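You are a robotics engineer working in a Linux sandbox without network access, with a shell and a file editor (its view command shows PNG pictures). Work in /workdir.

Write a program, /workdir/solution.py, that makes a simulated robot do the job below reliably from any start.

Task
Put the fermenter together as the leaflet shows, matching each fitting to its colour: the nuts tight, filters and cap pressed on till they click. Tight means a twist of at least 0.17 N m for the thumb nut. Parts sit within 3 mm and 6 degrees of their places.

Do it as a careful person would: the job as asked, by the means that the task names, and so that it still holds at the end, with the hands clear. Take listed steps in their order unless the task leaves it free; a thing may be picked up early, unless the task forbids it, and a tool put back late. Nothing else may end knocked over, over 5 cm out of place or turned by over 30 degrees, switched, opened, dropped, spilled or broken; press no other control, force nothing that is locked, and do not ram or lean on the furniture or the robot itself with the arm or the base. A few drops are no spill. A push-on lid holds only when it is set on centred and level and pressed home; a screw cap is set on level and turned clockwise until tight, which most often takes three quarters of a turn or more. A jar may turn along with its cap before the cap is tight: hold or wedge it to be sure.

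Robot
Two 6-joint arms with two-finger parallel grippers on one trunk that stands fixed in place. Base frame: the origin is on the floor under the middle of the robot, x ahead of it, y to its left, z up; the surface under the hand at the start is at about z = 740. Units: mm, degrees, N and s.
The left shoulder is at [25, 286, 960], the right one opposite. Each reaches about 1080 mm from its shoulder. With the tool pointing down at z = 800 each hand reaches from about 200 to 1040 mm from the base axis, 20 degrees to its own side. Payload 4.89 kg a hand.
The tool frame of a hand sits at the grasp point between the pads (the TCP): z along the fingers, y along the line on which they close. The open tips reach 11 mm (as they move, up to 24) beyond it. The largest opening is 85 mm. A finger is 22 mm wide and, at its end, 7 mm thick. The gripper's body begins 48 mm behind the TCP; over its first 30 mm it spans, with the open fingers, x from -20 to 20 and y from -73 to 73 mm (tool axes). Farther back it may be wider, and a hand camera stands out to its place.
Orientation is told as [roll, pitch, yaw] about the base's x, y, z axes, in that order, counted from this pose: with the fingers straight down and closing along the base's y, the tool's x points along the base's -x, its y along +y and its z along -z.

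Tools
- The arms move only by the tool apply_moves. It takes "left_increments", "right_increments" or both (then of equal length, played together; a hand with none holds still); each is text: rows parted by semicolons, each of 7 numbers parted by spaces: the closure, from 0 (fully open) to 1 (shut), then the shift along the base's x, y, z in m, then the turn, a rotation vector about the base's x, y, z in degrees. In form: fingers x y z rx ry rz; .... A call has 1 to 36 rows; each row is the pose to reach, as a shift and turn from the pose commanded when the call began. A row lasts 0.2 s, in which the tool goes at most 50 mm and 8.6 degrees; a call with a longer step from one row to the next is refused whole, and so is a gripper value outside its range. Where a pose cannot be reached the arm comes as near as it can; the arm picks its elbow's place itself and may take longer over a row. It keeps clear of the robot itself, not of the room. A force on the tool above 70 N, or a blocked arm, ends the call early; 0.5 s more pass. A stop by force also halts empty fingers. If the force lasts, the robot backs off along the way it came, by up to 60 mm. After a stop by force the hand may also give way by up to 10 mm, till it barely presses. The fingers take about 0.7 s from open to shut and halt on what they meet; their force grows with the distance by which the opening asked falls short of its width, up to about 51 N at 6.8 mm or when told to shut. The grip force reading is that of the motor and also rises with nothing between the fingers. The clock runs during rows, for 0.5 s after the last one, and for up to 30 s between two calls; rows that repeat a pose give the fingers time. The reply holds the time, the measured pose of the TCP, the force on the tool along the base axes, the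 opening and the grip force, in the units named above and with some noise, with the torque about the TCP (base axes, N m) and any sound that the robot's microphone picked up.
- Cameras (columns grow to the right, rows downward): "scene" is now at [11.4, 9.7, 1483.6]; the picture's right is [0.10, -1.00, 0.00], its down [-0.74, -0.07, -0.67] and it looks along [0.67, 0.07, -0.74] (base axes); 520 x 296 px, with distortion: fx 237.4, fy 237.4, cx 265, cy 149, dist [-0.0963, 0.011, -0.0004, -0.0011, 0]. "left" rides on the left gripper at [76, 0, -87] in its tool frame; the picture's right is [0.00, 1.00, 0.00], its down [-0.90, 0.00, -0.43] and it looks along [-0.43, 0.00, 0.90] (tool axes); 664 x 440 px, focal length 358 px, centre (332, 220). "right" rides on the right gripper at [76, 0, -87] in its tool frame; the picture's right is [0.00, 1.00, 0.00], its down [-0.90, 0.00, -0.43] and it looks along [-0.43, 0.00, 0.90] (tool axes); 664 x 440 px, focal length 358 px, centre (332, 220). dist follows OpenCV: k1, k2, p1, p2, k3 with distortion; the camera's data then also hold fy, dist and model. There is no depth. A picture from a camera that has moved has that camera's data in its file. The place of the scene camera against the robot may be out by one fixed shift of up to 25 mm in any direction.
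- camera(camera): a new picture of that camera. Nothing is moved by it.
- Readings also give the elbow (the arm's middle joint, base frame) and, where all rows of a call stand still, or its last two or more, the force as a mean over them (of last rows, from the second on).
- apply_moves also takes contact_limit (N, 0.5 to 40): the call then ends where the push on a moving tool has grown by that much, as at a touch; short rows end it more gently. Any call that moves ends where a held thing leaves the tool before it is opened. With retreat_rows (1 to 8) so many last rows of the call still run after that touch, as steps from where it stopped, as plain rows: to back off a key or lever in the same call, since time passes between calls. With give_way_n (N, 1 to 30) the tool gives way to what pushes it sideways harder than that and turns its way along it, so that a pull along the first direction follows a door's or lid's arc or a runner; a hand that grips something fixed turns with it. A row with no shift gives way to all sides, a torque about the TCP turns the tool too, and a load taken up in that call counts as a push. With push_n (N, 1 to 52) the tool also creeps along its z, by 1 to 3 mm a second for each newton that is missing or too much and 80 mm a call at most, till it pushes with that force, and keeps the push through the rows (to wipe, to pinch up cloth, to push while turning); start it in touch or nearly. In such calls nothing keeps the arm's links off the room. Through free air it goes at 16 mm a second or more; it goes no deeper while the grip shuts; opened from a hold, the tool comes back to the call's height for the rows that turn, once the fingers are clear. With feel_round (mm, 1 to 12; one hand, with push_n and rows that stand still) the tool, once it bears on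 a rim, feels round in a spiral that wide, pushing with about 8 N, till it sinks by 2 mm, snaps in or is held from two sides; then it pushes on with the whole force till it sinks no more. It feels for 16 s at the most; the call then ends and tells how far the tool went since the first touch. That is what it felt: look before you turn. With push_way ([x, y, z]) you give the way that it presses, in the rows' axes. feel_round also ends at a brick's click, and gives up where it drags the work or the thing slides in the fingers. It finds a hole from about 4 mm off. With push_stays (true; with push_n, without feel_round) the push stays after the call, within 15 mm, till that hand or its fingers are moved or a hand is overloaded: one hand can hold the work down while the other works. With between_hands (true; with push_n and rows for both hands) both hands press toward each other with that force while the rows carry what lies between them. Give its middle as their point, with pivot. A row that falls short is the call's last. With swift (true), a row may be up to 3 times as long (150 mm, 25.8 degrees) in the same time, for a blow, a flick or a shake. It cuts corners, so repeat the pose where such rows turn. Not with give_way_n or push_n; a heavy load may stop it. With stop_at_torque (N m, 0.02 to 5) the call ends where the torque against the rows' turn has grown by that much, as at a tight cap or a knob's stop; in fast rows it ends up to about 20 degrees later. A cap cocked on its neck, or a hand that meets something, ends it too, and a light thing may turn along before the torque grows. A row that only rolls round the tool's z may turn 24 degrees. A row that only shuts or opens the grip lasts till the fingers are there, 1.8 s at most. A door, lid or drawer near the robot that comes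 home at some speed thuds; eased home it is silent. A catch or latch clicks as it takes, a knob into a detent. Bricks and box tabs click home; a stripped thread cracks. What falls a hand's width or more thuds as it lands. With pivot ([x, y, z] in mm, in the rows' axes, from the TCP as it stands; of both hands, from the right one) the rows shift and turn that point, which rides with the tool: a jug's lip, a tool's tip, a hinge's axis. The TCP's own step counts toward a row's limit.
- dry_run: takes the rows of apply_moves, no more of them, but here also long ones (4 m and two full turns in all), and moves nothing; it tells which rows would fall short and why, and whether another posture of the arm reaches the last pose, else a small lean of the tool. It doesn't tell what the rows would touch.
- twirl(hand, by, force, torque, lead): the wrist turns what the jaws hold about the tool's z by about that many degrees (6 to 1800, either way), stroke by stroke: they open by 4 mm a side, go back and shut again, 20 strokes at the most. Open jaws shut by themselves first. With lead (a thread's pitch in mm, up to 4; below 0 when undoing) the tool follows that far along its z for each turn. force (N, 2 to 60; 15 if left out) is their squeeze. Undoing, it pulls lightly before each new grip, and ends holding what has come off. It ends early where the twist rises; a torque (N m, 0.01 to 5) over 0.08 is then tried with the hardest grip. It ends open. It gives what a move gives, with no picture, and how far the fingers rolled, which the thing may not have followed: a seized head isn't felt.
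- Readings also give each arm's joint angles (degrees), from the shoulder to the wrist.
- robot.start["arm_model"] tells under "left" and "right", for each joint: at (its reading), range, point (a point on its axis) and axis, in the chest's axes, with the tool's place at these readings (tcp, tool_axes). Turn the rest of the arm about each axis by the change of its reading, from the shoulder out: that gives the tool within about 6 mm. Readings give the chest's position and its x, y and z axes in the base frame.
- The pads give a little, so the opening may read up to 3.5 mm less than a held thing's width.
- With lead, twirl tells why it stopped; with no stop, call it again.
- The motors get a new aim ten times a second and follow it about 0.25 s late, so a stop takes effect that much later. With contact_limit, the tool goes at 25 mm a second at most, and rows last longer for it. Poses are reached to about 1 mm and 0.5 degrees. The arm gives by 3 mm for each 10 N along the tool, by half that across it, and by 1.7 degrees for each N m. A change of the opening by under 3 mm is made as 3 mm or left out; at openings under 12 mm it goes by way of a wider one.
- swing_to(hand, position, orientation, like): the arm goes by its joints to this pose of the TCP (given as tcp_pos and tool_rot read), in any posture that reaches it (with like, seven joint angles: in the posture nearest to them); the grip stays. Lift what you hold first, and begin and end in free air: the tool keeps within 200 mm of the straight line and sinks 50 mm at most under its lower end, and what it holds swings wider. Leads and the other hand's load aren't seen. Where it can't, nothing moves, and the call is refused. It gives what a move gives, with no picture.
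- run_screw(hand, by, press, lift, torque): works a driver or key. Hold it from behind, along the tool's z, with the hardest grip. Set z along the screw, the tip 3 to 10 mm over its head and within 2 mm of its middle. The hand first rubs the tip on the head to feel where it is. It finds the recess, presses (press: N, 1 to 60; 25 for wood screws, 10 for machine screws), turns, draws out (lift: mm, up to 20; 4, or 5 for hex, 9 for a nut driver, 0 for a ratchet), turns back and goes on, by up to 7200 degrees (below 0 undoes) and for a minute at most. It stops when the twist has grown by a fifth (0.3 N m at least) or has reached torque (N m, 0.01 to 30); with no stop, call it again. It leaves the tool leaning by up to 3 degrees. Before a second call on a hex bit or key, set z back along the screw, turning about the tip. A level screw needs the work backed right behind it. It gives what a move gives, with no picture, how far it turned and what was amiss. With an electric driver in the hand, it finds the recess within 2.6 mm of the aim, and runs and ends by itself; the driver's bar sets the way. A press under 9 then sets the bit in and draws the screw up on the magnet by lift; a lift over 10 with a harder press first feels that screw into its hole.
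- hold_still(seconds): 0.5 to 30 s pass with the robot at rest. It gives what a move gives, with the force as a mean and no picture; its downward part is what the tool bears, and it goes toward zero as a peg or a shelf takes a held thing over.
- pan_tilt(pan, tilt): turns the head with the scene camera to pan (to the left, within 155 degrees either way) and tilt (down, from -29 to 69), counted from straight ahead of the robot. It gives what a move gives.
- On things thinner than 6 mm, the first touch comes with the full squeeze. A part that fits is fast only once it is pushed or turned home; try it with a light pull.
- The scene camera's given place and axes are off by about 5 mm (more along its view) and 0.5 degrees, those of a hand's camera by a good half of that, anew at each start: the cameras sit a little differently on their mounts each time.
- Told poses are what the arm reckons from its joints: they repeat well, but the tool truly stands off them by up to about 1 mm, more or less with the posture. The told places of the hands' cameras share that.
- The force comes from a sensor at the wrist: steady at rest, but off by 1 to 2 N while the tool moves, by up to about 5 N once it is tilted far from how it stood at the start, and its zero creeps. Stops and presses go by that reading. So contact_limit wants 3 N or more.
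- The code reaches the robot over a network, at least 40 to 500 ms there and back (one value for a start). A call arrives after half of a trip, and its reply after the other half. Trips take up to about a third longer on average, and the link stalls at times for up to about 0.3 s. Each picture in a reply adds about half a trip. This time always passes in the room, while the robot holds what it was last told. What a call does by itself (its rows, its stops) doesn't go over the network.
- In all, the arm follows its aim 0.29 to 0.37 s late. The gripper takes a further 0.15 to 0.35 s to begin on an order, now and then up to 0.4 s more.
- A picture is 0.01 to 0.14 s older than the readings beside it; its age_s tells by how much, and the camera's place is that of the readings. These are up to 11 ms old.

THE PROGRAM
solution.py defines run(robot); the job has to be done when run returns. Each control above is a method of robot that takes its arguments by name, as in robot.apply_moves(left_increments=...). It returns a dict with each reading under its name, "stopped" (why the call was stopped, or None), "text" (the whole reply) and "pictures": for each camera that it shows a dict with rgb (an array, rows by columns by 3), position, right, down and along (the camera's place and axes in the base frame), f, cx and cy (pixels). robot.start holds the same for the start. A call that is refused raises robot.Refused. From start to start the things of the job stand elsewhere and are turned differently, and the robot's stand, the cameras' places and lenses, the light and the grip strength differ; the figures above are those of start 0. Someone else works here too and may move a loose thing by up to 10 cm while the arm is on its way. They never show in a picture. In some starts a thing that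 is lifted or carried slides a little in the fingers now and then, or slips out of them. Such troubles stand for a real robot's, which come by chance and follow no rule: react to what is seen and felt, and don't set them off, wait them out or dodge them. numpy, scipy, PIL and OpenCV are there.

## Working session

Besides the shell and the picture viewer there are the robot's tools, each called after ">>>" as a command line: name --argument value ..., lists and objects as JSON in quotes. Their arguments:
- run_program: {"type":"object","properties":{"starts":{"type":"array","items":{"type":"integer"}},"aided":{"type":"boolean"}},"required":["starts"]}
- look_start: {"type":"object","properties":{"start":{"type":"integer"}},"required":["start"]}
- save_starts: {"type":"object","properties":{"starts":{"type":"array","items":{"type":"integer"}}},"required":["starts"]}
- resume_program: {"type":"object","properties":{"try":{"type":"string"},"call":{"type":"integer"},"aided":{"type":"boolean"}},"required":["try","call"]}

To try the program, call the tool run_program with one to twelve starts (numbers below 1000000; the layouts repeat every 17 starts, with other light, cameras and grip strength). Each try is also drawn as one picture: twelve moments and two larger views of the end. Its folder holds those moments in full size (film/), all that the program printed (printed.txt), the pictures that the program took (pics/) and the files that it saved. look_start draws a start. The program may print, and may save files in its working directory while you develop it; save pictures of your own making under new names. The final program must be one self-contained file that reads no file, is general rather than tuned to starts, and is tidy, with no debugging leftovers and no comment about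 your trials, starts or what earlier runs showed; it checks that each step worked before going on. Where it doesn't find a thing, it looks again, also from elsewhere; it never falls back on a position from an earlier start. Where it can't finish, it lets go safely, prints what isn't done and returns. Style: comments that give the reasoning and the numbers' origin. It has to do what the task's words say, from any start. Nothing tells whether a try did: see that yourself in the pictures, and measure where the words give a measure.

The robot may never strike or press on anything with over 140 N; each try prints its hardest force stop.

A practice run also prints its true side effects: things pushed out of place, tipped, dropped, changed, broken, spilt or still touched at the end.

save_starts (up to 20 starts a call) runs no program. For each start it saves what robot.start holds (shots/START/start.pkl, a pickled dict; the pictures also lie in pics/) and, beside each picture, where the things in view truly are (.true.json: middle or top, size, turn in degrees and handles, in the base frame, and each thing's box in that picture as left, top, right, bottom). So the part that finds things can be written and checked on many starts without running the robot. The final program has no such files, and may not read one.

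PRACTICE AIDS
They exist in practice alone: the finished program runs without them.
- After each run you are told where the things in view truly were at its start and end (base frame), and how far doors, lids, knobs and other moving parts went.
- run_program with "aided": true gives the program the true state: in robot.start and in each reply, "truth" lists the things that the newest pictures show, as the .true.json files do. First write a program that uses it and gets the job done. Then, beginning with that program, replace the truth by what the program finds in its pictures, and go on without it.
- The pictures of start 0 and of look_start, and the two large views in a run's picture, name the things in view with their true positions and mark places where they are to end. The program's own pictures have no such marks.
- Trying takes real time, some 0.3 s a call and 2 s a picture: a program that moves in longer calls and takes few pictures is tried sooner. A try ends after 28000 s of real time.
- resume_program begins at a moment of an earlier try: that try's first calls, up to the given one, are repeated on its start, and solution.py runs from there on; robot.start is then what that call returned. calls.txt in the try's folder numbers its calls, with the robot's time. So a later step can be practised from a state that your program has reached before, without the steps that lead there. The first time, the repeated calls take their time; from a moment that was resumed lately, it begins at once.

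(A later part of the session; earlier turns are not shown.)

```bash
cd /workdir && cat src/40_bench.py src/45_steps.py src/50_work.py
```

```text
# ------------------------------------------------------------------------ the bench, as known

class Thing:
    """Something on the table, as it was last seen."""

    def __init__(self, name, pose):
        self.name, self.kind, self.pose = name, KINDS[name], pose
        self.mounted = False

    @property
    def middle(self):
        return apply(self.pose, self.kind.looks(self.pose).middle)

    @property
    def standing(self):
        return abs(self.pose[2, 2]) > 0.9

    def prisms(self):
        """Its bulk as columns: x, y, cos and sin of the yaw, half length and width, radius, bore, top."""
        shape, axis = self.kind.shape, self.pose[:3, 2]
        rows = []
        for x, y, z0, r0, z1, r1, bore in shape.cones + shape.bulk:
            centre, half, radius = apply(self.pose, (x, y, (z0 + z1) / 2)), (z1 - z0) / 2, max(r0, r1)
            level, steep = np.hypot(*axis[:2]), abs(axis[2])
            top = centre[2] + half * steep + radius * level
            if self.standing:
                rows.append((*centre[:2], 1, 0, 0, 0, radius, bore, top))
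            else:
                rows.append((*centre[:2], *axis[:2] / level, half * level + radius * steep, radius, 0, 0, top))
        for x, y, length, width, top in shape.blocks:
            centre = apply(self.pose, (x, y, top))
            rows.append((*centre[:2], *unit(self.pose[:2, 0]), length, width, 0, 0, centre[2]))
        return rows


class Room:
    """The free space over the table.  Obstacles reach down to it, so straight up is always free."""

    def __init__(self, things, table):
        self.table = table
        self.prisms = np.array([row for thing in things for row in thing.prisms()]).reshape(-1, 9)

    def around(self, balls):
        """The least distance from these balls to anything; distances over 40 aren't told apart."""
        reach = self.prisms[:, 4:7].sum(1, keepdims=True) + 40
        near = ((self.prisms[:, :2] > (balls[:, :2] - balls[:, 3:]).min(0) - reach)
                & (self.prisms[:, :2] < (balls[:, :2] + balls[:, 3:]).max(0) + reach)).all(1)
        x, y, cos, sin, length, width, radius, bore, top = self.prisms[near].T[:, :, None]
        dx, dy = balls[:, 0] - x, balls[:, 1] - y
        along, across = np.abs(dx * cos + dy * sin) - length, np.abs(dy * cos - dx * sin) - width
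        core = np.hypot(np.maximum(along, 0), np.maximum(across, 0)) + np.minimum(np.maximum(along, across), 0)
        beside, above = np.maximum(core - radius, np.where(bore > 0, bore - core, -1e3)), balls[:, 2] - top
        apart = np.where((beside > 0) & (above > 0), np.hypot(beside, above), np.maximum(beside, above))
        return float(min((apart - balls[:, 3]).min(initial=40), (balls[:, 2] - balls[:, 3]).min() - self.table))


# ------------------------------------------------------------------------------ grasp planning

@dataclass
class Grasp:
    pose: np.ndarray        # of the tool, in the part's axes
    width: float
    point: np.ndarray       # where the pads press on the part, in tool axes
    opening: float          # of the fingers as they come
    cost: float


@dataclass
class Plan:
    cost: float
    arm: Arm
    grasp: Grasp
    goal: np.ndarray        # the part's pose at the end, turned as suits the arm


YAWS = np.arange(0, 360, 10)
YAW_POSES = [pose_at(axes=turn(yaw)) for yaw in YAWS]
APPROACH = 32.0         # the last stretch down to a part is felt out
TILTS = sorted({sign * tilt for sign in (1, -1) for tilt in (0, 10, 20, 30, 45, 60, 75, 90)}, key=abs)


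def grasps(kind):
    """The pads close across the part's axis, and the hand may tilt about their line."""
    for off_axis, top, width, length in kind.grips:
        # Where room is short, the fingers take less of it and open less.
        for side, tilt, (share, play, cost) in itertools.product((1, -1) if off_axis else (1,), TILTS,
                                                                 ((1, 11, 0), (0.7, 7, 1))):
            depth = share * length / 2
            axes, point = tool_axes(0, tilt), UP * (tip_reach(width) - depth)
            pose = pose_at((0, side * off_axis, top - depth) - axes @ point, axes)
            yield Grasp(pose, width, point, width + play, cost)


def stance_costs(arm, grasp, pose, rooms, lift):
    """What it costs, for each of the yaws, to have the hand on a part in this pose; inf if it can't."""
    costs = np.full(len(YAWS), np.inf)
    for k, yaw in enumerate(YAW_POSES):
        tool = pose @ yaw @ grasp.pose
        if tool[2, 2] > -0.49 or abs(tool[2, 1]) > 0.12:        # leans over 60, or one pad is lower
            continue
        if min(arm.slack(tool), arm.slack(shifted(tool, UP * lift))) < 0:
            continue
        balls = arm.balls(tool, grasp.opening)
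        own, others = (room.around(balls) for room in rooms)
        if min(own, others) > 0.7:
            costs[k] = (angle(tool[:3, 2], -UP) / 25 + 6 / (others + 1)
                        + 1.5 * max(0, -tool[2, 0])             # a low camera sees little
                        + max(0, 25 - arm.slack(shifted(tool, UP * (lift + 40)))) / 40
                        + (wrap(heading(-tool[:3, 0]) - arm.bearing(tool[:3, 3])) / 180) ** 2)
    return costs


def best_plan(arms, thing, goal, entry, others, table, keyed=True):
    """The arm and grasp that take a thing to this goal most easily, or None.

    entry is how far it has to come straight down there.  Unless it is keyed, it may end in any turn.
    """
    crowd = Room(others, -np.inf)
    here, there = ((Room([Thing(thing.name, pose)], table), crowd) for pose in (thing.pose, goal))
    period = thing.kind.repeat if keyed and thing.kind.repeat else YAWS[1]
    mismatch = np.where((YAWS[:, None] - YAWS) % period, np.inf, 0)
    best = None
    for arm, grasp in itertools.product(arms, grasps(thing.kind)):
        leans = sum(angle((pose @ grasp.pose)[:3, 2], -UP) for pose in (thing.pose, goal) if pose[2, 2] > 0.9)
        if best and best.cost < grasp.cost + leans / 25:
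            continue
        pick = stance_costs(arm, grasp, thing.pose, here, draw_out(thing))
        if np.isfinite(pick).any():
            costs = grasp.cost + mismatch + pick[:, None] + stance_costs(arm, grasp, goal, there, entry + 8)
            first, last = np.unravel_index(np.argmin(costs), costs.shape)
            if costs[first, last] < (best.cost if best else np.inf):
                best = Plan(costs[first, last], arm, replace(grasp, pose=YAW_POSES[first] @ grasp.pose), goal @ YAW_POSES[last - first])
    return best


def draw_out(thing):
    """How far it has to be lifted straight up: a stem must leave its hole."""
    return max(APPROACH, 12 - thing.standing * min(cone[2] for cone in thing.kind.shape.cones))


def rack_under(fittings):
    """The rack, from the row of fittings that hang in it."""
    places = np.array([thing.pose[:3, 3] for thing in fittings])
    along = np.linalg.svd(places - places.mean(0))[2][0]
    return Thing("rack", pose_at(places.mean(0) - UP * RACK_TOP, turn(heading(along))))


# -------------------------------------------------------------------------- the leaflet's steps

@dataclass
class Step:
    part: str
    base: str               # the part by which its seat is found
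    seat: tuple             # where its origin ends, in the base's axes
    entry: float            # how far above the seat it first can touch
    finish: str = "rest"    # or "screw", or "click"
    yaw: float = 0.0


def into_port(part, colour):
    return Step(part, "head plate", (*PORTS[colour], PORT_HEIGHT), -min(cone[2] for cone in KINDS[part].shape.cones))


STEPS = [
    Step("vessel", "stand", (0, 0, 18), ROD_TOP - 18),
    Step("cage", "vessel", (0, 0, 5), 95, yaw=30),
    Step("stirrer", "cage", (0, 0, 22), 27),
    Step("gasket", "vessel", (0, 0, 93), 7),
    Step("head plate", "stand", (0, 0, 122), 30),
    *[Step("nut", "head plate", (*rod, 6), 15, "screw") for rod in RODS],
    into_port("temperature probe", "yellow"),
    into_port("oxygen probe", "blue"),
    into_port("acidity probe", "red"),
    into_port("sampling pipe", "orange"),
    into_port("exhaust cooler", "purple"),
    into_port("air pipe", "green"),
    Step("cap", "sampling pipe", (0, 0, 30), 10, "click"),
    Step("exhaust filter", "exhaust cooler", (0, 0, 52), 10, "click"),
    Step("air filter", "air pipe", (0, 0, 30), 10, "click"),
    Step("motor", "head plate", (0, 0, 14), 92),
]


# ---------------------------------------------------------------------- moving about, looking

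SURE, LIKELY, FAINT = 0.62, 0.48, 0.38      # scores of a match between a model and a picture

# The middles of eight views that cover what the arms can reach.
VIEWS = [(520, 300), (520, 680), (830, 620), (860, 260), (520, -40), (830, -80), (780, -400), (500, -400)]


class Bench:
    """Keeps track of where things are, and moves the arms about among them."""

    def __init__(self, robot):
        self.arms = [Arm(robot, side) for side in ("left", "right")]
        self.things = []
        self.table = 740.0              # as the task tells it, until it is measured
        self.top = None                 # an outline within which there surely is table

    def named(self, name):
        return [thing for thing in self.things if thing.name == name]

    def others(self, *without):
        return [thing for thing in self.things if thing not in without]

    def travel(self, arm, goal, gap=None):
        """Go up, across and down, over everything on the way; the other arm makes room first."""
        for other in self.arms:
            if other is not arm and goal is not arm.home and distance(other.aim, other.home) > 5:
                self.travel(other, other.home)
        room, start = Room(self.others(arm.load), self.table), arm.aim
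        widest = max(arm.gap, gap or 0)

        def clearance(pose):
            load = apply(pose @ arm.hold, arm.load.kind.shape.hull) if arm.load else np.zeros((0, 3))
            return room.around(np.vstack([arm.balls(pose, widest), np.c_[load, np.zeros(len(load))]]))

        span = np.hypot(*(goal - start)[:2, 3]) + 2 * np.linalg.norm(turn_between(start, goal))
        margin = 25 if span > 60 else min(25, clearance(start) - 1, clearance(goal) - 1)
        for height in np.arange(min(start[2, 3], goal[2, 3]), 1250, 15):
            up, over = (arm.within_reach(shifted(end, UP * max(0, height - end[2, 3]))) for end in (start, goal))
            if all(clearance(pose) >= margin for pose in arm.between(up, over, np.linspace(0, 1, 3 + int(span / 20)))):
                break
        arm.move(up, over, goal, gap=gap)

    def look_at(self, arm, thing, axes=None, gap=None):
        """Take a picture of a thing from as near as shows all of it and leaves the hand room."""
        axes = tool_axes(arm.bearing(thing.middle), -5) if axes is None else axes
        room = Room(self.others(arm.load), self.table)
        pose = arm.viewpoint(thing.middle, axes, 185 + 1.2 * thing.kind.shape.radius)
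        while room.around(arm.balls(arm.within_reach(pose), gap or arm.gap)) < 25:
            pose = shifted(pose, 10 * UP - 10 * axes @ arm.mount[:3, 2])
        self.travel(arm, arm.within_reach(pose), gap)
        return arm.shoot()

    def refit(self, thing, shots, spread, tilt=0.0):
        """Measure a thing anew, if it shows within about spread of its place; returns the score."""
        shape = thing.kind.looks(thing.pose)
        covers = [(other.kind.shape, other.pose) for other in self.others(thing)
                  if np.hypot(*(other.middle - thing.middle)[:2]) < 200]
        if thing.standing:
            about, spin = pose_at(thing.middle), spread * (thing.kind.repeat > 0)
            doubts = (spread, spread, 0.8 + tilt / 2, tilt, tilt, spin)
        else:
            about, doubts = pose_at(thing.middle, turn(heading(thing.pose[:3, 2]))), (spread, spread, 0.8, 0, 1.5, 2 * spread)
        pose, score = fit(shape, thing.pose, shots, doubts, about, covers)
        log("  refit", thing.name, round(score, 2), pose[:3, 3] - thing.pose[:3, 3], turn_between(thing.pose, pose))  # dev
        show(shots[-1], [(shape, pose, covers)], f"{thing.name} {score:.2f}")  # dev
        if score > FAINT:
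            thing.pose = pose
        return score

    def overview(self, place, yaw=0.0, lean=-10.0):
        """A picture of the table around a place, from well above the leaflet's top (270)."""
        arm = self.arms[int(place[1] < 100)]
        target = np.array([*place[:2], self.table])
        pose = arm.viewpoint(target, tool_axes(arm.bearing(target) + yaw, lean), 440)
        pose[2, 3] = self.table + 335
        pose[0, 3] = max(pose[0, 3], 380)
        self.travel(arm, arm.within_reach(pose), WIDEST)
        return arm, arm.shoot()

    def spot(self, wanted, views, height_doubt=1.0, fallen=False):
        """Enter those of the wanted things that show in these views; returns the names left over."""
        left = []
        for name in sorted(set(wanted), key=lambda name: (-KINDS[name].shape.radius, name)):
            kind, count, sightings = KINDS[name], wanted.count(name), []
            for (arm, shot), rest in itertools.product(views, list(kind.rests.values())[:None if fallen else 1]):
                sightings += [(score, pose, arm) for score, pose in
                              detect(kind, rest, shot, self.table, height_doubt, 4 if name == "nut" else 1)]
            for score, pose, arm in sorted(sightings, key=lambda sighting: -sighting[0]):
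                thing = Thing(name, pose)
                # Large things come first, so that a port or a print isn't taken for a small part.
                if not count or score < FAINT or Room(self.things, -np.inf).around(np.r_[thing.middle, 6][None]) < 0:
                    continue
                log("sighted", name, round(score, 2), thing.middle)  # dev
                if score > SURE or self.refit(thing, [self.look_at(arm, thing, gap=WIDEST)], 4) > LIKELY:
                    self.things.append(thing)
                    count -= 1
            left += [name] * count
        return left

    def search(self, wanted, near):
        """Look for things, first around a place, then everywhere and from other sides."""
        places = sorted(VIEWS, key=lambda place: np.hypot(*(place - near[:2])))
        sides = ((0, -10), (140, -20), (-70, -20))
        for place, side in [(near, side) for side in sides] + [(place, side) for side in sides for place in places]:
            if wanted:
                try:
                    wanted = self.spot(wanted, [self.overview(place, *side)], fallen=True)
                except Setback as setback:
                    print(f"A view is left out: {setback}.")
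        return wanted

    def survey(self):
        for arm in self.arms:
            self.travel(arm, arm.home)
        for arm in self.arms:
            arm.calibrate()
        views = [self.overview(place) for place in VIEWS]
        shots = [shot for _, shot in views]

        # Seen from several places, the stand tells the table's height.
        score, pose = max((match for shot in shots for match in detect(KINDS["stand"], np.eye(4), shot, self.table, 6)),
                          key=lambda match: match[0], default=(0, None))
        if score > LIKELY:
            self.table = fit(KINDS["stand"].shape, pose, shots, (3, 3, 5, 0, 0, 1))[0][2, 3]
        log("table", self.table, score)  # dev
        missing = self.spot(["stand", "leaflet", "holder"] + [step.part for step in STEPS], views)
        missing = self.search(missing, np.mean([thing.middle for thing in self.things] or VIEWS, axis=0))
        log("missing", missing)  # dev
        for thing in self.things:
            self.refit(thing, shots, 1.5)
        self.things.append(rack_under([thing for thing in self.things if thing.kind.head is not thing.kind.shape]))
        self.top = cv2.convexHull(np.float32([thing.pose[:2, 3] for thing in self.things]))

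    def free_spots(self, thing):
        """Places on the table with room around them, the best for both arms first."""
        room, spots = Room(self.others(thing), -np.inf), []
        places = [place for place in itertools.product(range(420, 820, 20), range(-400, 600, 20))
                  if cv2.pointPolygonTest(self.top, place, True) > 35]
        size = np.linalg.norm(thing.kind.shape.hull - thing.kind.shape.middle, axis=1).max()
        space = {place: room.around(np.array([[*place, self.table, size + 15]])) for place in places}
        for place in sorted(places, key=lambda place: np.hypot(place[0] - 600, place[1]) - 5 * space[place]):
            if space[place] > 0 and all(np.hypot(*np.subtract(place, spot)) > 80 for spot in spots):
                spots.append(place)
        return spots[:6]
```

```bash
cd /workdir && cat src/60_job.py dev/main.py dev/build.sh dev/dv.py; nproc; free -g
```

```text
# ------------------------------------------------------------------------------------ the job

class Job(Bench):
    """Takes the parts one by one to their seats."""

    def sight(self, thing, shot, spread):
        """Make sure that a loose part still lies where it was: someone may have moved it."""
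        before = thing.middle
        if self.refit(thing, [shot], spread) < LIKELY or np.linalg.norm(thing.middle - before) > 3 * spread:
            self.things.remove(thing)
            self.search([thing.name], before)
            raise Setback(f"the {thing.name} no longer lay where it had been seen")

    def pick(self, thing, plan):
        arm, grasp = plan.arm, plan.grasp
        gap = grasp.opening if thing.kind.shape.radius > 30 else WIDEST         # the fingers hide least
        self.sight(thing, self.look_at(arm, thing, (thing.pose @ grasp.pose)[:3, :3], gap), 4)
        self.travel(arm, shifted(thing.pose @ grasp.pose, UP * APPROACH), grasp.opening)
        self.sight(thing, arm.shoot(), 1.5)
        arm.settle(shifted(thing.pose @ grasp.pose, UP * APPROACH))
        if arm.feel(-UP * APPROACH, 6) and distance(arm.pose, thing.pose @ grasp.pose) > 2.5:
            raise Setback(f"the fingers met something on their way down to the {thing.name}")
        arm.grip(0)
        log("  gripped", arm.gap, grasp.width, arm.force)  # dev
        if not grasp.width - 4.5 < arm.gap < grasp.width + 2.5:                 # the pads give by up to 3.5
            arm.grip(grasp.opening)
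            raise Setback(f"the fingers closed to {arm.gap:.0f} mm on the {thing.name}")
        arm.load, arm.hold = thing, inverse(grasp.pose)
        arm.move(shifted(arm.aim, UP * draw_out(thing)), pace=15)

    def measure_hold(self, plan, shot):
        """Fit the part between the fingers; there it may have slid or swung about their line."""
        arm, thing = plan.arm, plan.arm.load
        about, expected = shot.tool @ pose_at(plan.grasp.point), shot.tool @ arm.hold
        near, far = (fit(thing.kind.shape, expected, [shot], doubts, about)
                     for doubts in ((1, 0.4, 1, 1, 1.5, 1), (5, 0.5, 5, 2, 8, 2)))
        pose, score = far if far[1] > near[1] + 0.08 else near
        log("  hold", round(near[1], 2), round(far[1], 2), (inverse(about) @ pose @ inverse(expected) @ about)[:3, 3], turn_between(expected, pose) @ about[:3, :3], arm.gap, arm.force)  # dev
        show(shot, [(thing.kind.shape, pose)], f"held {thing.name} {score:.2f}")  # dev
        if score > FAINT:
            arm.hold = inverse(shot.tool) @ pose
        thing.pose = shot.tool @ arm.hold

    def bring(self, plan, entry, base=None):
        """Carry the held part to just over its goal; returns the tool's pose for the part at the goal."""
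        arm = plan.arm
        self.travel(arm, arm.within_reach(shifted(plan.goal @ inverse(arm.hold), UP * (entry + 45))))
        shot = arm.shoot()
        self.measure_hold(plan, shot)
        if base:
            before = base.pose
            self.refit(base, [shot], 1.5)
            plan.goal = base.pose @ inverse(before) @ plan.goal
        tool = plan.goal @ inverse(arm.hold)
        arm.settle(shifted(tool, UP * (entry + 6)))
        return tool

    def lower(self, arm, tool):
        """Let the held part down until its seat bears it."""
        tare = arm.force
        arm.feel(UP * (tool[2, 3] - arm.aim[2, 3] - 15), 7)
        log("  lowered", arm.pose[:3, 3] - tool[:3, 3], arm.force - tare)  # dev

    def let_go(self, plan):
        arm = plan.arm
        arm.load.pose, arm.load = arm.pose @ arm.hold, None
        arm.grip(plan.grasp.opening)
        arm.move(shifted(arm.aim, UP * APPROACH), pace=15)

    def relay(self, thing, goal, entry):
        """A plan that lays a part down where one grasp can take it on to its goal."""
        others = self.others(thing)
        for spot in self.free_spots(thing):
            options = []
            for rest in thing.kind.rests.values():
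                for yaw in range(0, 360, 45) if rest[2, 2] < 0.9 else (0,) * int(rest[2, 3] == 0):
                    halfway = Thing(thing.name, pose_at((*spot, self.table), turn(yaw)) @ rest)
                    second = best_plan(self.arms, halfway, goal, entry, others, self.table)
                    first = second and best_plan(self.arms, thing, halfway.pose, 10, others, self.table, keyed=False)
                    if first:
                        options.append(replace(first, cost=first.cost + second.cost))
            if options:
                return min(options, key=lambda plan: plan.cost)
        raise Setback(f"no grasp takes the {thing.name} to its place")

    def mount(self, step):
        base = self.named(step.base)[0]
        goal = base.pose @ pose_at(step.seat, turn(step.yaw))
        loose = [thing for thing in self.named(step.part) if not thing.mounted]
        plans = {thing: best_plan(self.arms, thing, goal, step.entry, self.others(thing), self.table) for thing in loose}
        thing = min(loose, key=lambda thing: plans[thing].cost if plans[thing] else np.inf)
        if not plans[thing]:
            plan = self.relay(thing, goal, step.entry)
            log("relay", describe(plan, thing))  # dev
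            self.pick(thing, plan)
            self.lower(plan.arm, self.bring(plan, 10))
            self.let_go(plan)
            self.sight(thing, self.look_at(plan.arm, thing, gap=WIDEST), 6)
            return self.mount(step)
        plan = plans[thing]
        arm = plan.arm
        log("plan", describe(plan, thing))  # dev
        self.pick(thing, plan)
        tool = self.bring(plan, step.entry, base)
        self.lower(arm, tool)
        experiment(self, step, plan, tool)  # dev
        self.let_go(plan)
        thing.mounted = True
        self.refit(thing, [self.look_at(arm, thing, gap=WIDEST if thing.kind.shape.radius < 30 else 0)], 2, 2)
        log("  seated", (inverse(base.pose) @ thing.pose)[:3, 3] - step.seat, angle(thing.pose[:3, 2], UP))  # dev
        thing.pose = pose_at(thing.pose[:3, 3], turn(heading(thing.pose[:3, 0])))

    def do(self, step):
        for _ in range(4):
            try:
                return self.mount(step)
            except Setback as setback:
                print(f"Setback: {setback}.")
                for arm in self.arms:
                    if arm.load:
                        raise
        raise Setback("no more")


# ---- dev only
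import sys, time, pickle, json, traceback
np.set_printoptions(precision=1, suppress=True, linewidth=200)
LOG = open('log.txt', 'w', buffering=1); RAW = open('raw.txt', 'w', buffering=1)
STATE = dict(calls=0, t=0, n=0, t0=time.time())
def log(*a):
    LOG.write(f"[{STATE['calls']} {STATE['t']:.0f}s] " + ' '.join(f'{x:.2f}' if isinstance(x, float) else str(x) for x in a) + '\n')
_print = print
def print(*a):
    log('PRINT', *a); _print(*a)
def describe(plan, thing):
    f = lambda t: f"yaw {heading(-t[:3,0]):.0f} lean {np.sign(-t[2,0]) * angle(t[:3,2], -UP):.0f} slack {plan.arm.slack(t):.0f}"
    return f"{thing.name} {thing.middle} {plan.arm.side} cost {plan.cost:.1f} open {plan.grasp.opening} | {f(thing.pose @ plan.grasp.pose)} | {f(plan.goal @ plan.grasp.pose)} {plan.goal[:3,3]}"
def show(shot, items, text):
    im = np.clip(shot.image, 0, 255).astype(np.uint8)[:, :, ::-1]; px = []; cols = []
    for it in items:
        v = Outline(it[0], it[1], shot, it[2] if len(it) > 2 else ())
        if not len(v.points): continue
        v.match(it[1], 2.0); m = v.misses(it[1])
        px.append(v.pixels(it[1])); cols += [(0, 255, 0) if abs(a) < 0.7 and w > 0 else (0, 0, 255) if w > 0 else (255, 0, 255) for a, w in zip(m, v.weights)]
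    if not px: return
    px = np.vstack(px)
    lo = np.maximum(px.min(0) - 20, 0).astype(int); hi = np.minimum(px.max(0) + 20, shot.size).astype(int); sc = 380 / max(hi - lo)
    im = cv2.resize(im[lo[1]:hi[1], lo[0]:hi[0]], None, fx=sc, fy=sc, interpolation=cv2.INTER_CUBIC)
    for p, c in zip(px, cols): cv2.circle(im, tuple(int(v) for v in np.rint((p - lo + .5) * sc - .5)), 1, c, -1)
    im = im[::-1, ::-1].copy(); cv2.putText(im, f"{STATE['calls']} {text}", (2, 12), 0, .45, (0, 255, 255), 1)
    STATE['n'] += 1; name = f"o{STATE['calls']:04d}_{STATE['n']:03d}_{text[:-5].replace(' ', '_')}"
    cv2.imwrite(name + '.jpg', im)
    FITS.append((name, text, STATE.get('pic'), shot.camera, shot.tool, shot.gap, items[0][1])); pickle.dump(FITS, open('fits.pkl', 'wb'))
FITS = []
class Spy:
    def __init__(self, robot): self.robot = robot; self.start = robot.start
    def __getattr__(self, name):
        def call(**k):
            STATE['calls'] += 1
            RAW.write(f"\n#{STATE['calls']} {name} " + str({a: (f"{b.count(';') + 1} rows ..{b.split(';')[-1]}" if 'incr' in a else b) for a, b in k.items()}) + '\n')
            r = getattr(self.robot, name)(**k)
            STATE['t'] = r.get('time_s', STATE['t'])
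            side = k.get('hand') or ('left' if 'left_increments' in k else 'right'); other = 'left' if side == 'right' else 'right'
            RAW.write(' | '.join(l.replace(side + '_', '') for l in r['text'].split('\n') if not l.startswith((other, 'chest', 'head', side + '_elbow', side + ' joints allow'))) + f" STOP={r['stopped']} " + str([x for x in r if x not in self.start and 'mean' not in x and 'allow' not in x]) + '\n')
            if name == 'camera': STATE['pic'] = f"p{STATE['calls']:04d}.png"; cv2.imwrite(STATE['pic'], np.asarray(r['pictures'][k['camera']]['rgb'])[:, :, ::-1]); STATE['f'] = r['pictures'][k['camera']]['f']
            if r.get('truth'): STATE['truth'] = r['truth']
            return r
        return call
def dump(job, k):
    pickle.dump(dict(k=k, calls=STATE['calls'], table=job.table, top=job.top, things=[(t.name, t.pose, t.mounted) for t in job.things],
                     arms=[(a.told_mount, a.mount, a.aim, a.asked_gap) for a in job.arms], start={a: b for a, b in job.arms[0].robot.start.items() if a != 'pictures'}), open(f'state{k:02d}.pkl', 'wb'))
def restore(robot):
    d = pickle.loads(bytes.fromhex(RESUME)); robot.start = {**d['start'], **robot.start}; job = Job(robot); STATE['calls'] = d['calls']
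    job.table, job.top = d['table'], d['top']
    for n, p, m in d['things']: job.things.append(Thing(n, p)); job.things[-1].mounted = m
    for a, v in zip(job.arms, d['arms']): a.told_mount, a.mount, a.aim, a.asked_gap = v; a.play([a.aim])
    return job, d['k']
def run(robot):
    robot = Spy(robot); robot.Refused = robot.robot.Refused
    try:
        if RESUME: job, first = restore(robot)
        else: job, first = Job(robot), 0; job.survey()
        for k in range(first, min(LAST, len(STEPS))):
            dump(job, k); log('=== step', k, STEPS[k].part, 'real', round(time.time() - STATE['t0']))
            (job.do if hasattr(job, 'do') else job.mount)(STEPS[k])
        dump(job, min(LAST, len(STEPS))); log('END')
    except Exception:
        log(traceback.format_exc())
def extra(r): return [l for l in r['text'].split('\n') if not l.startswith(('left', 'right', 'chest', 'head', 'time'))]
def experiment(job, step, plan, tool):
    arm = plan.arm; thing = arm.load
    def at(yaw, dz=0): return pose_at(arm.aim[:3, 3] + UP * dz, tool_axes(arm.bearing(arm.aim[:3, 3]) + yaw))
    if step.finish == 'screw':
        if arm.pose[2, 3] - tool[2, 3] > 7:
            r = arm.play([arm.aim] * 3, push_n=6, feel_round=3); log('feel', arm.pose[:3, 3] - tool[:3, 3], arm.force, extra(r)); arm.aim = arm.pose
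        thing.pose = arm.pose @ arm.hold
        for n in range(9):
            arm.grip(35)
            y = wrap(heading(-arm.aim[:3, 0]) - arm.bearing(arm.aim[:3, 3]))
            arm.play([at(a) for a in np.linspace(y, 150, 15)[1:]])
            shot = arm.shoot(); plate = job.named('head plate')[0]
            pp, _ = fit(plate.kind.shape, plate.pose, [shot], (1, 1, 1, 1, 1, .5))
            seat = pp @ pose_at(step.seat); guess = shifted(seat, UP * (thing.pose[2, 3] - seat[2, 3]))
            thing.pose, sc = fit(thing.kind.shape, guess, [shot], (.2, .2, 3, 0, 0, 0))
            h = thing.pose[2, 3] - seat[2, 3]; log('nut height', h, thing.pose[2, 3] - job.table, sc, 'plate', pp[2, 3] - job.table, angle(pp[:3, 2], UP))
            if h < 1.0: break
            arm.grip(20); f0 = arm.force
            r = arm.play([at(150 - a, -a / 360) for a in np.linspace(0, 300, 15)[1:]], stop_at_torque=0.15)
            log('stroke', f0, arm.force, arm.torque * 10, arm.gap, extra(r))
        thing.arm = arm
        if step is STEPS[8]:
            job.let_go(plan); thing.mounted = True
            for st in STEPS[5:9] * 2:
                seat = job.named('head plate')[0].pose @ pose_at(st.seat)
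                nut = min(job.named('nut'), key=lambda t: distance(t.pose, seat)); arm = nut.arm
                p = seat[:3, 3] + UP * 29.5; g = pose_at(p, tool_axes(arm.bearing(p) + 150))
                job.travel(arm, shifted(g, UP * 25), 35); arm.settle(g); done = False
                for n in range(5):
                    arm.grip(0); ts = []
                    for a in range(130, -151, -20):
                        r = arm.play([at(a)] * 2); ts.append(arm.torque[2] * 10)
                        if extra(r): log(extra(r))
                        if abs(arm.torque[2]) > 0.3: done = True; break
                    log('torques', np.array(ts), arm.force)
                    arm.grip(35)
                    if done: break
                    arm.play([at(a, -0.8) for a in np.linspace(-150, 150, 15)[1:]])
                arm.move(shifted(arm.aim, UP * 30))
                plate = job.named('head plate')[0]; pp, _ = fit(plate.kind.shape, plate.pose, [arm.shoot()], (1, 1, 1, 1, 1, .5)); log('plate', pp[2, 3] - job.table, angle(pp[:3, 2], UP))
            plan.arm = arm; arm.load = thing; arm.hold = inverse(arm.pose) @ seat
    if step.finish == 'click':
        for lim in (12, 20, 30, 40):
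            r = arm.play([shifted(arm.aim, -UP * k * 2) for k in range(1, 13)], contact_limit=lim)
            log('press', lim, arm.pose[:3, 3] - tool[:3, 3], arm.force, extra(r)[:3], [k for k in r if 'sound' in k])
            if 'click' in r['text']: break
#!/bin/bash
# build.sh final | build.sh LAST [state.pkl]
cd /workdir
if [ "$1" = final ]; then cat src/*.py | grep -v '# dev$' > solution.py
else cat src/*.py dev/main.py > solution.py; echo "LAST = ${1:-99}" >> solution.py
 if [ -n "$2" ]; then python3 -c "
import sys,pickle;b=open('$2','rb').read();print('RESUME = \"%s\"'%b.hex());print('call',pickle.loads(b)['calls'],file=sys.stderr)" >> solution.py; else echo "RESUME = None" >> solution.py; fi
fi
python3 -m py_compile solution.py && rm -rf __pycache__
import glob,sys,json,pickle,time,os
HERE=os.path.dirname(os.path.abspath(__file__))
for f in sorted(glob.glob(HERE+'/../src/*.py')): exec(compile(open(f).read(),f,'exec'))
from geo import load,hcat,vcat
log=print
show=lambda *a:None
np.set_printoptions(precision=2,suppress=True,linewidth=170)
MOUNT=pose_at([76,0,-87],np.array([[0,1,0],[-.902,0,-.4317],[-.4317,0,.902]]).T)
def mkshot(p,gap=85):
    c=told_camera(p);s=Shot(p,c,c@inverse(MOUNT),gap);s.rgb=p['rgb'];return s
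def overlay(shot,items,sc=3,crop=True,pad=14,size=None,text=None):
    im=np.clip(getattr(shot,'rgb',shot.image),0,255).astype(np.uint8)[:,:,::-1]
    px=[];cols=[]
    for it in items:
        v=Outline(it[0],it[1],shot,it[2] if len(it)>2 else ())
        if not len(v.points): continue
        v.match(it[1],2.0);m=v.misses(it[1])
        px.append(v.pixels(it[1]));cols+=[(0,255,0) if abs(a)<0.7 and w>0 else (0,0,255) if w>0 else (255,0,255) for a,w in zip(m,v.weights)]
    px=np.vstack(px) if px else np.array([[0,0],[663,439.]])
    lo=np.maximum(px.min(0)-pad,0).astype(int) if crop else np.array([0,0]);hi=np.minimum(px.max(0)+pad,shot.size).astype(int) if crop else shot.size
    if size: sc=size/max(hi-lo)
    im=cv2.resize(im[lo[1]:hi[1],lo[0]:hi[0]],None,fx=sc,fy=sc,interpolation=cv2.INTER_CUBIC)
    for p,c in zip(px,cols): cv2.circle(im,tuple(np.rint((p-lo+.5)*sc-.5).astype(int)),1 if sc>1.3 else 0,c,-1)
    im=im[::-1,::-1].copy()
    if text: cv2.putText(im,text,(2,12),0,.42,(0,255,255),1)
    return im
def grid(ims,cols): return vcat([hcat(ims[i:i+cols]) for i in range(0,len(ims),cols)])
2
               total        used        free      shared  buff/cache   available
Mem:               3           0           3           0           0           3
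Swap:              0           0           0
```

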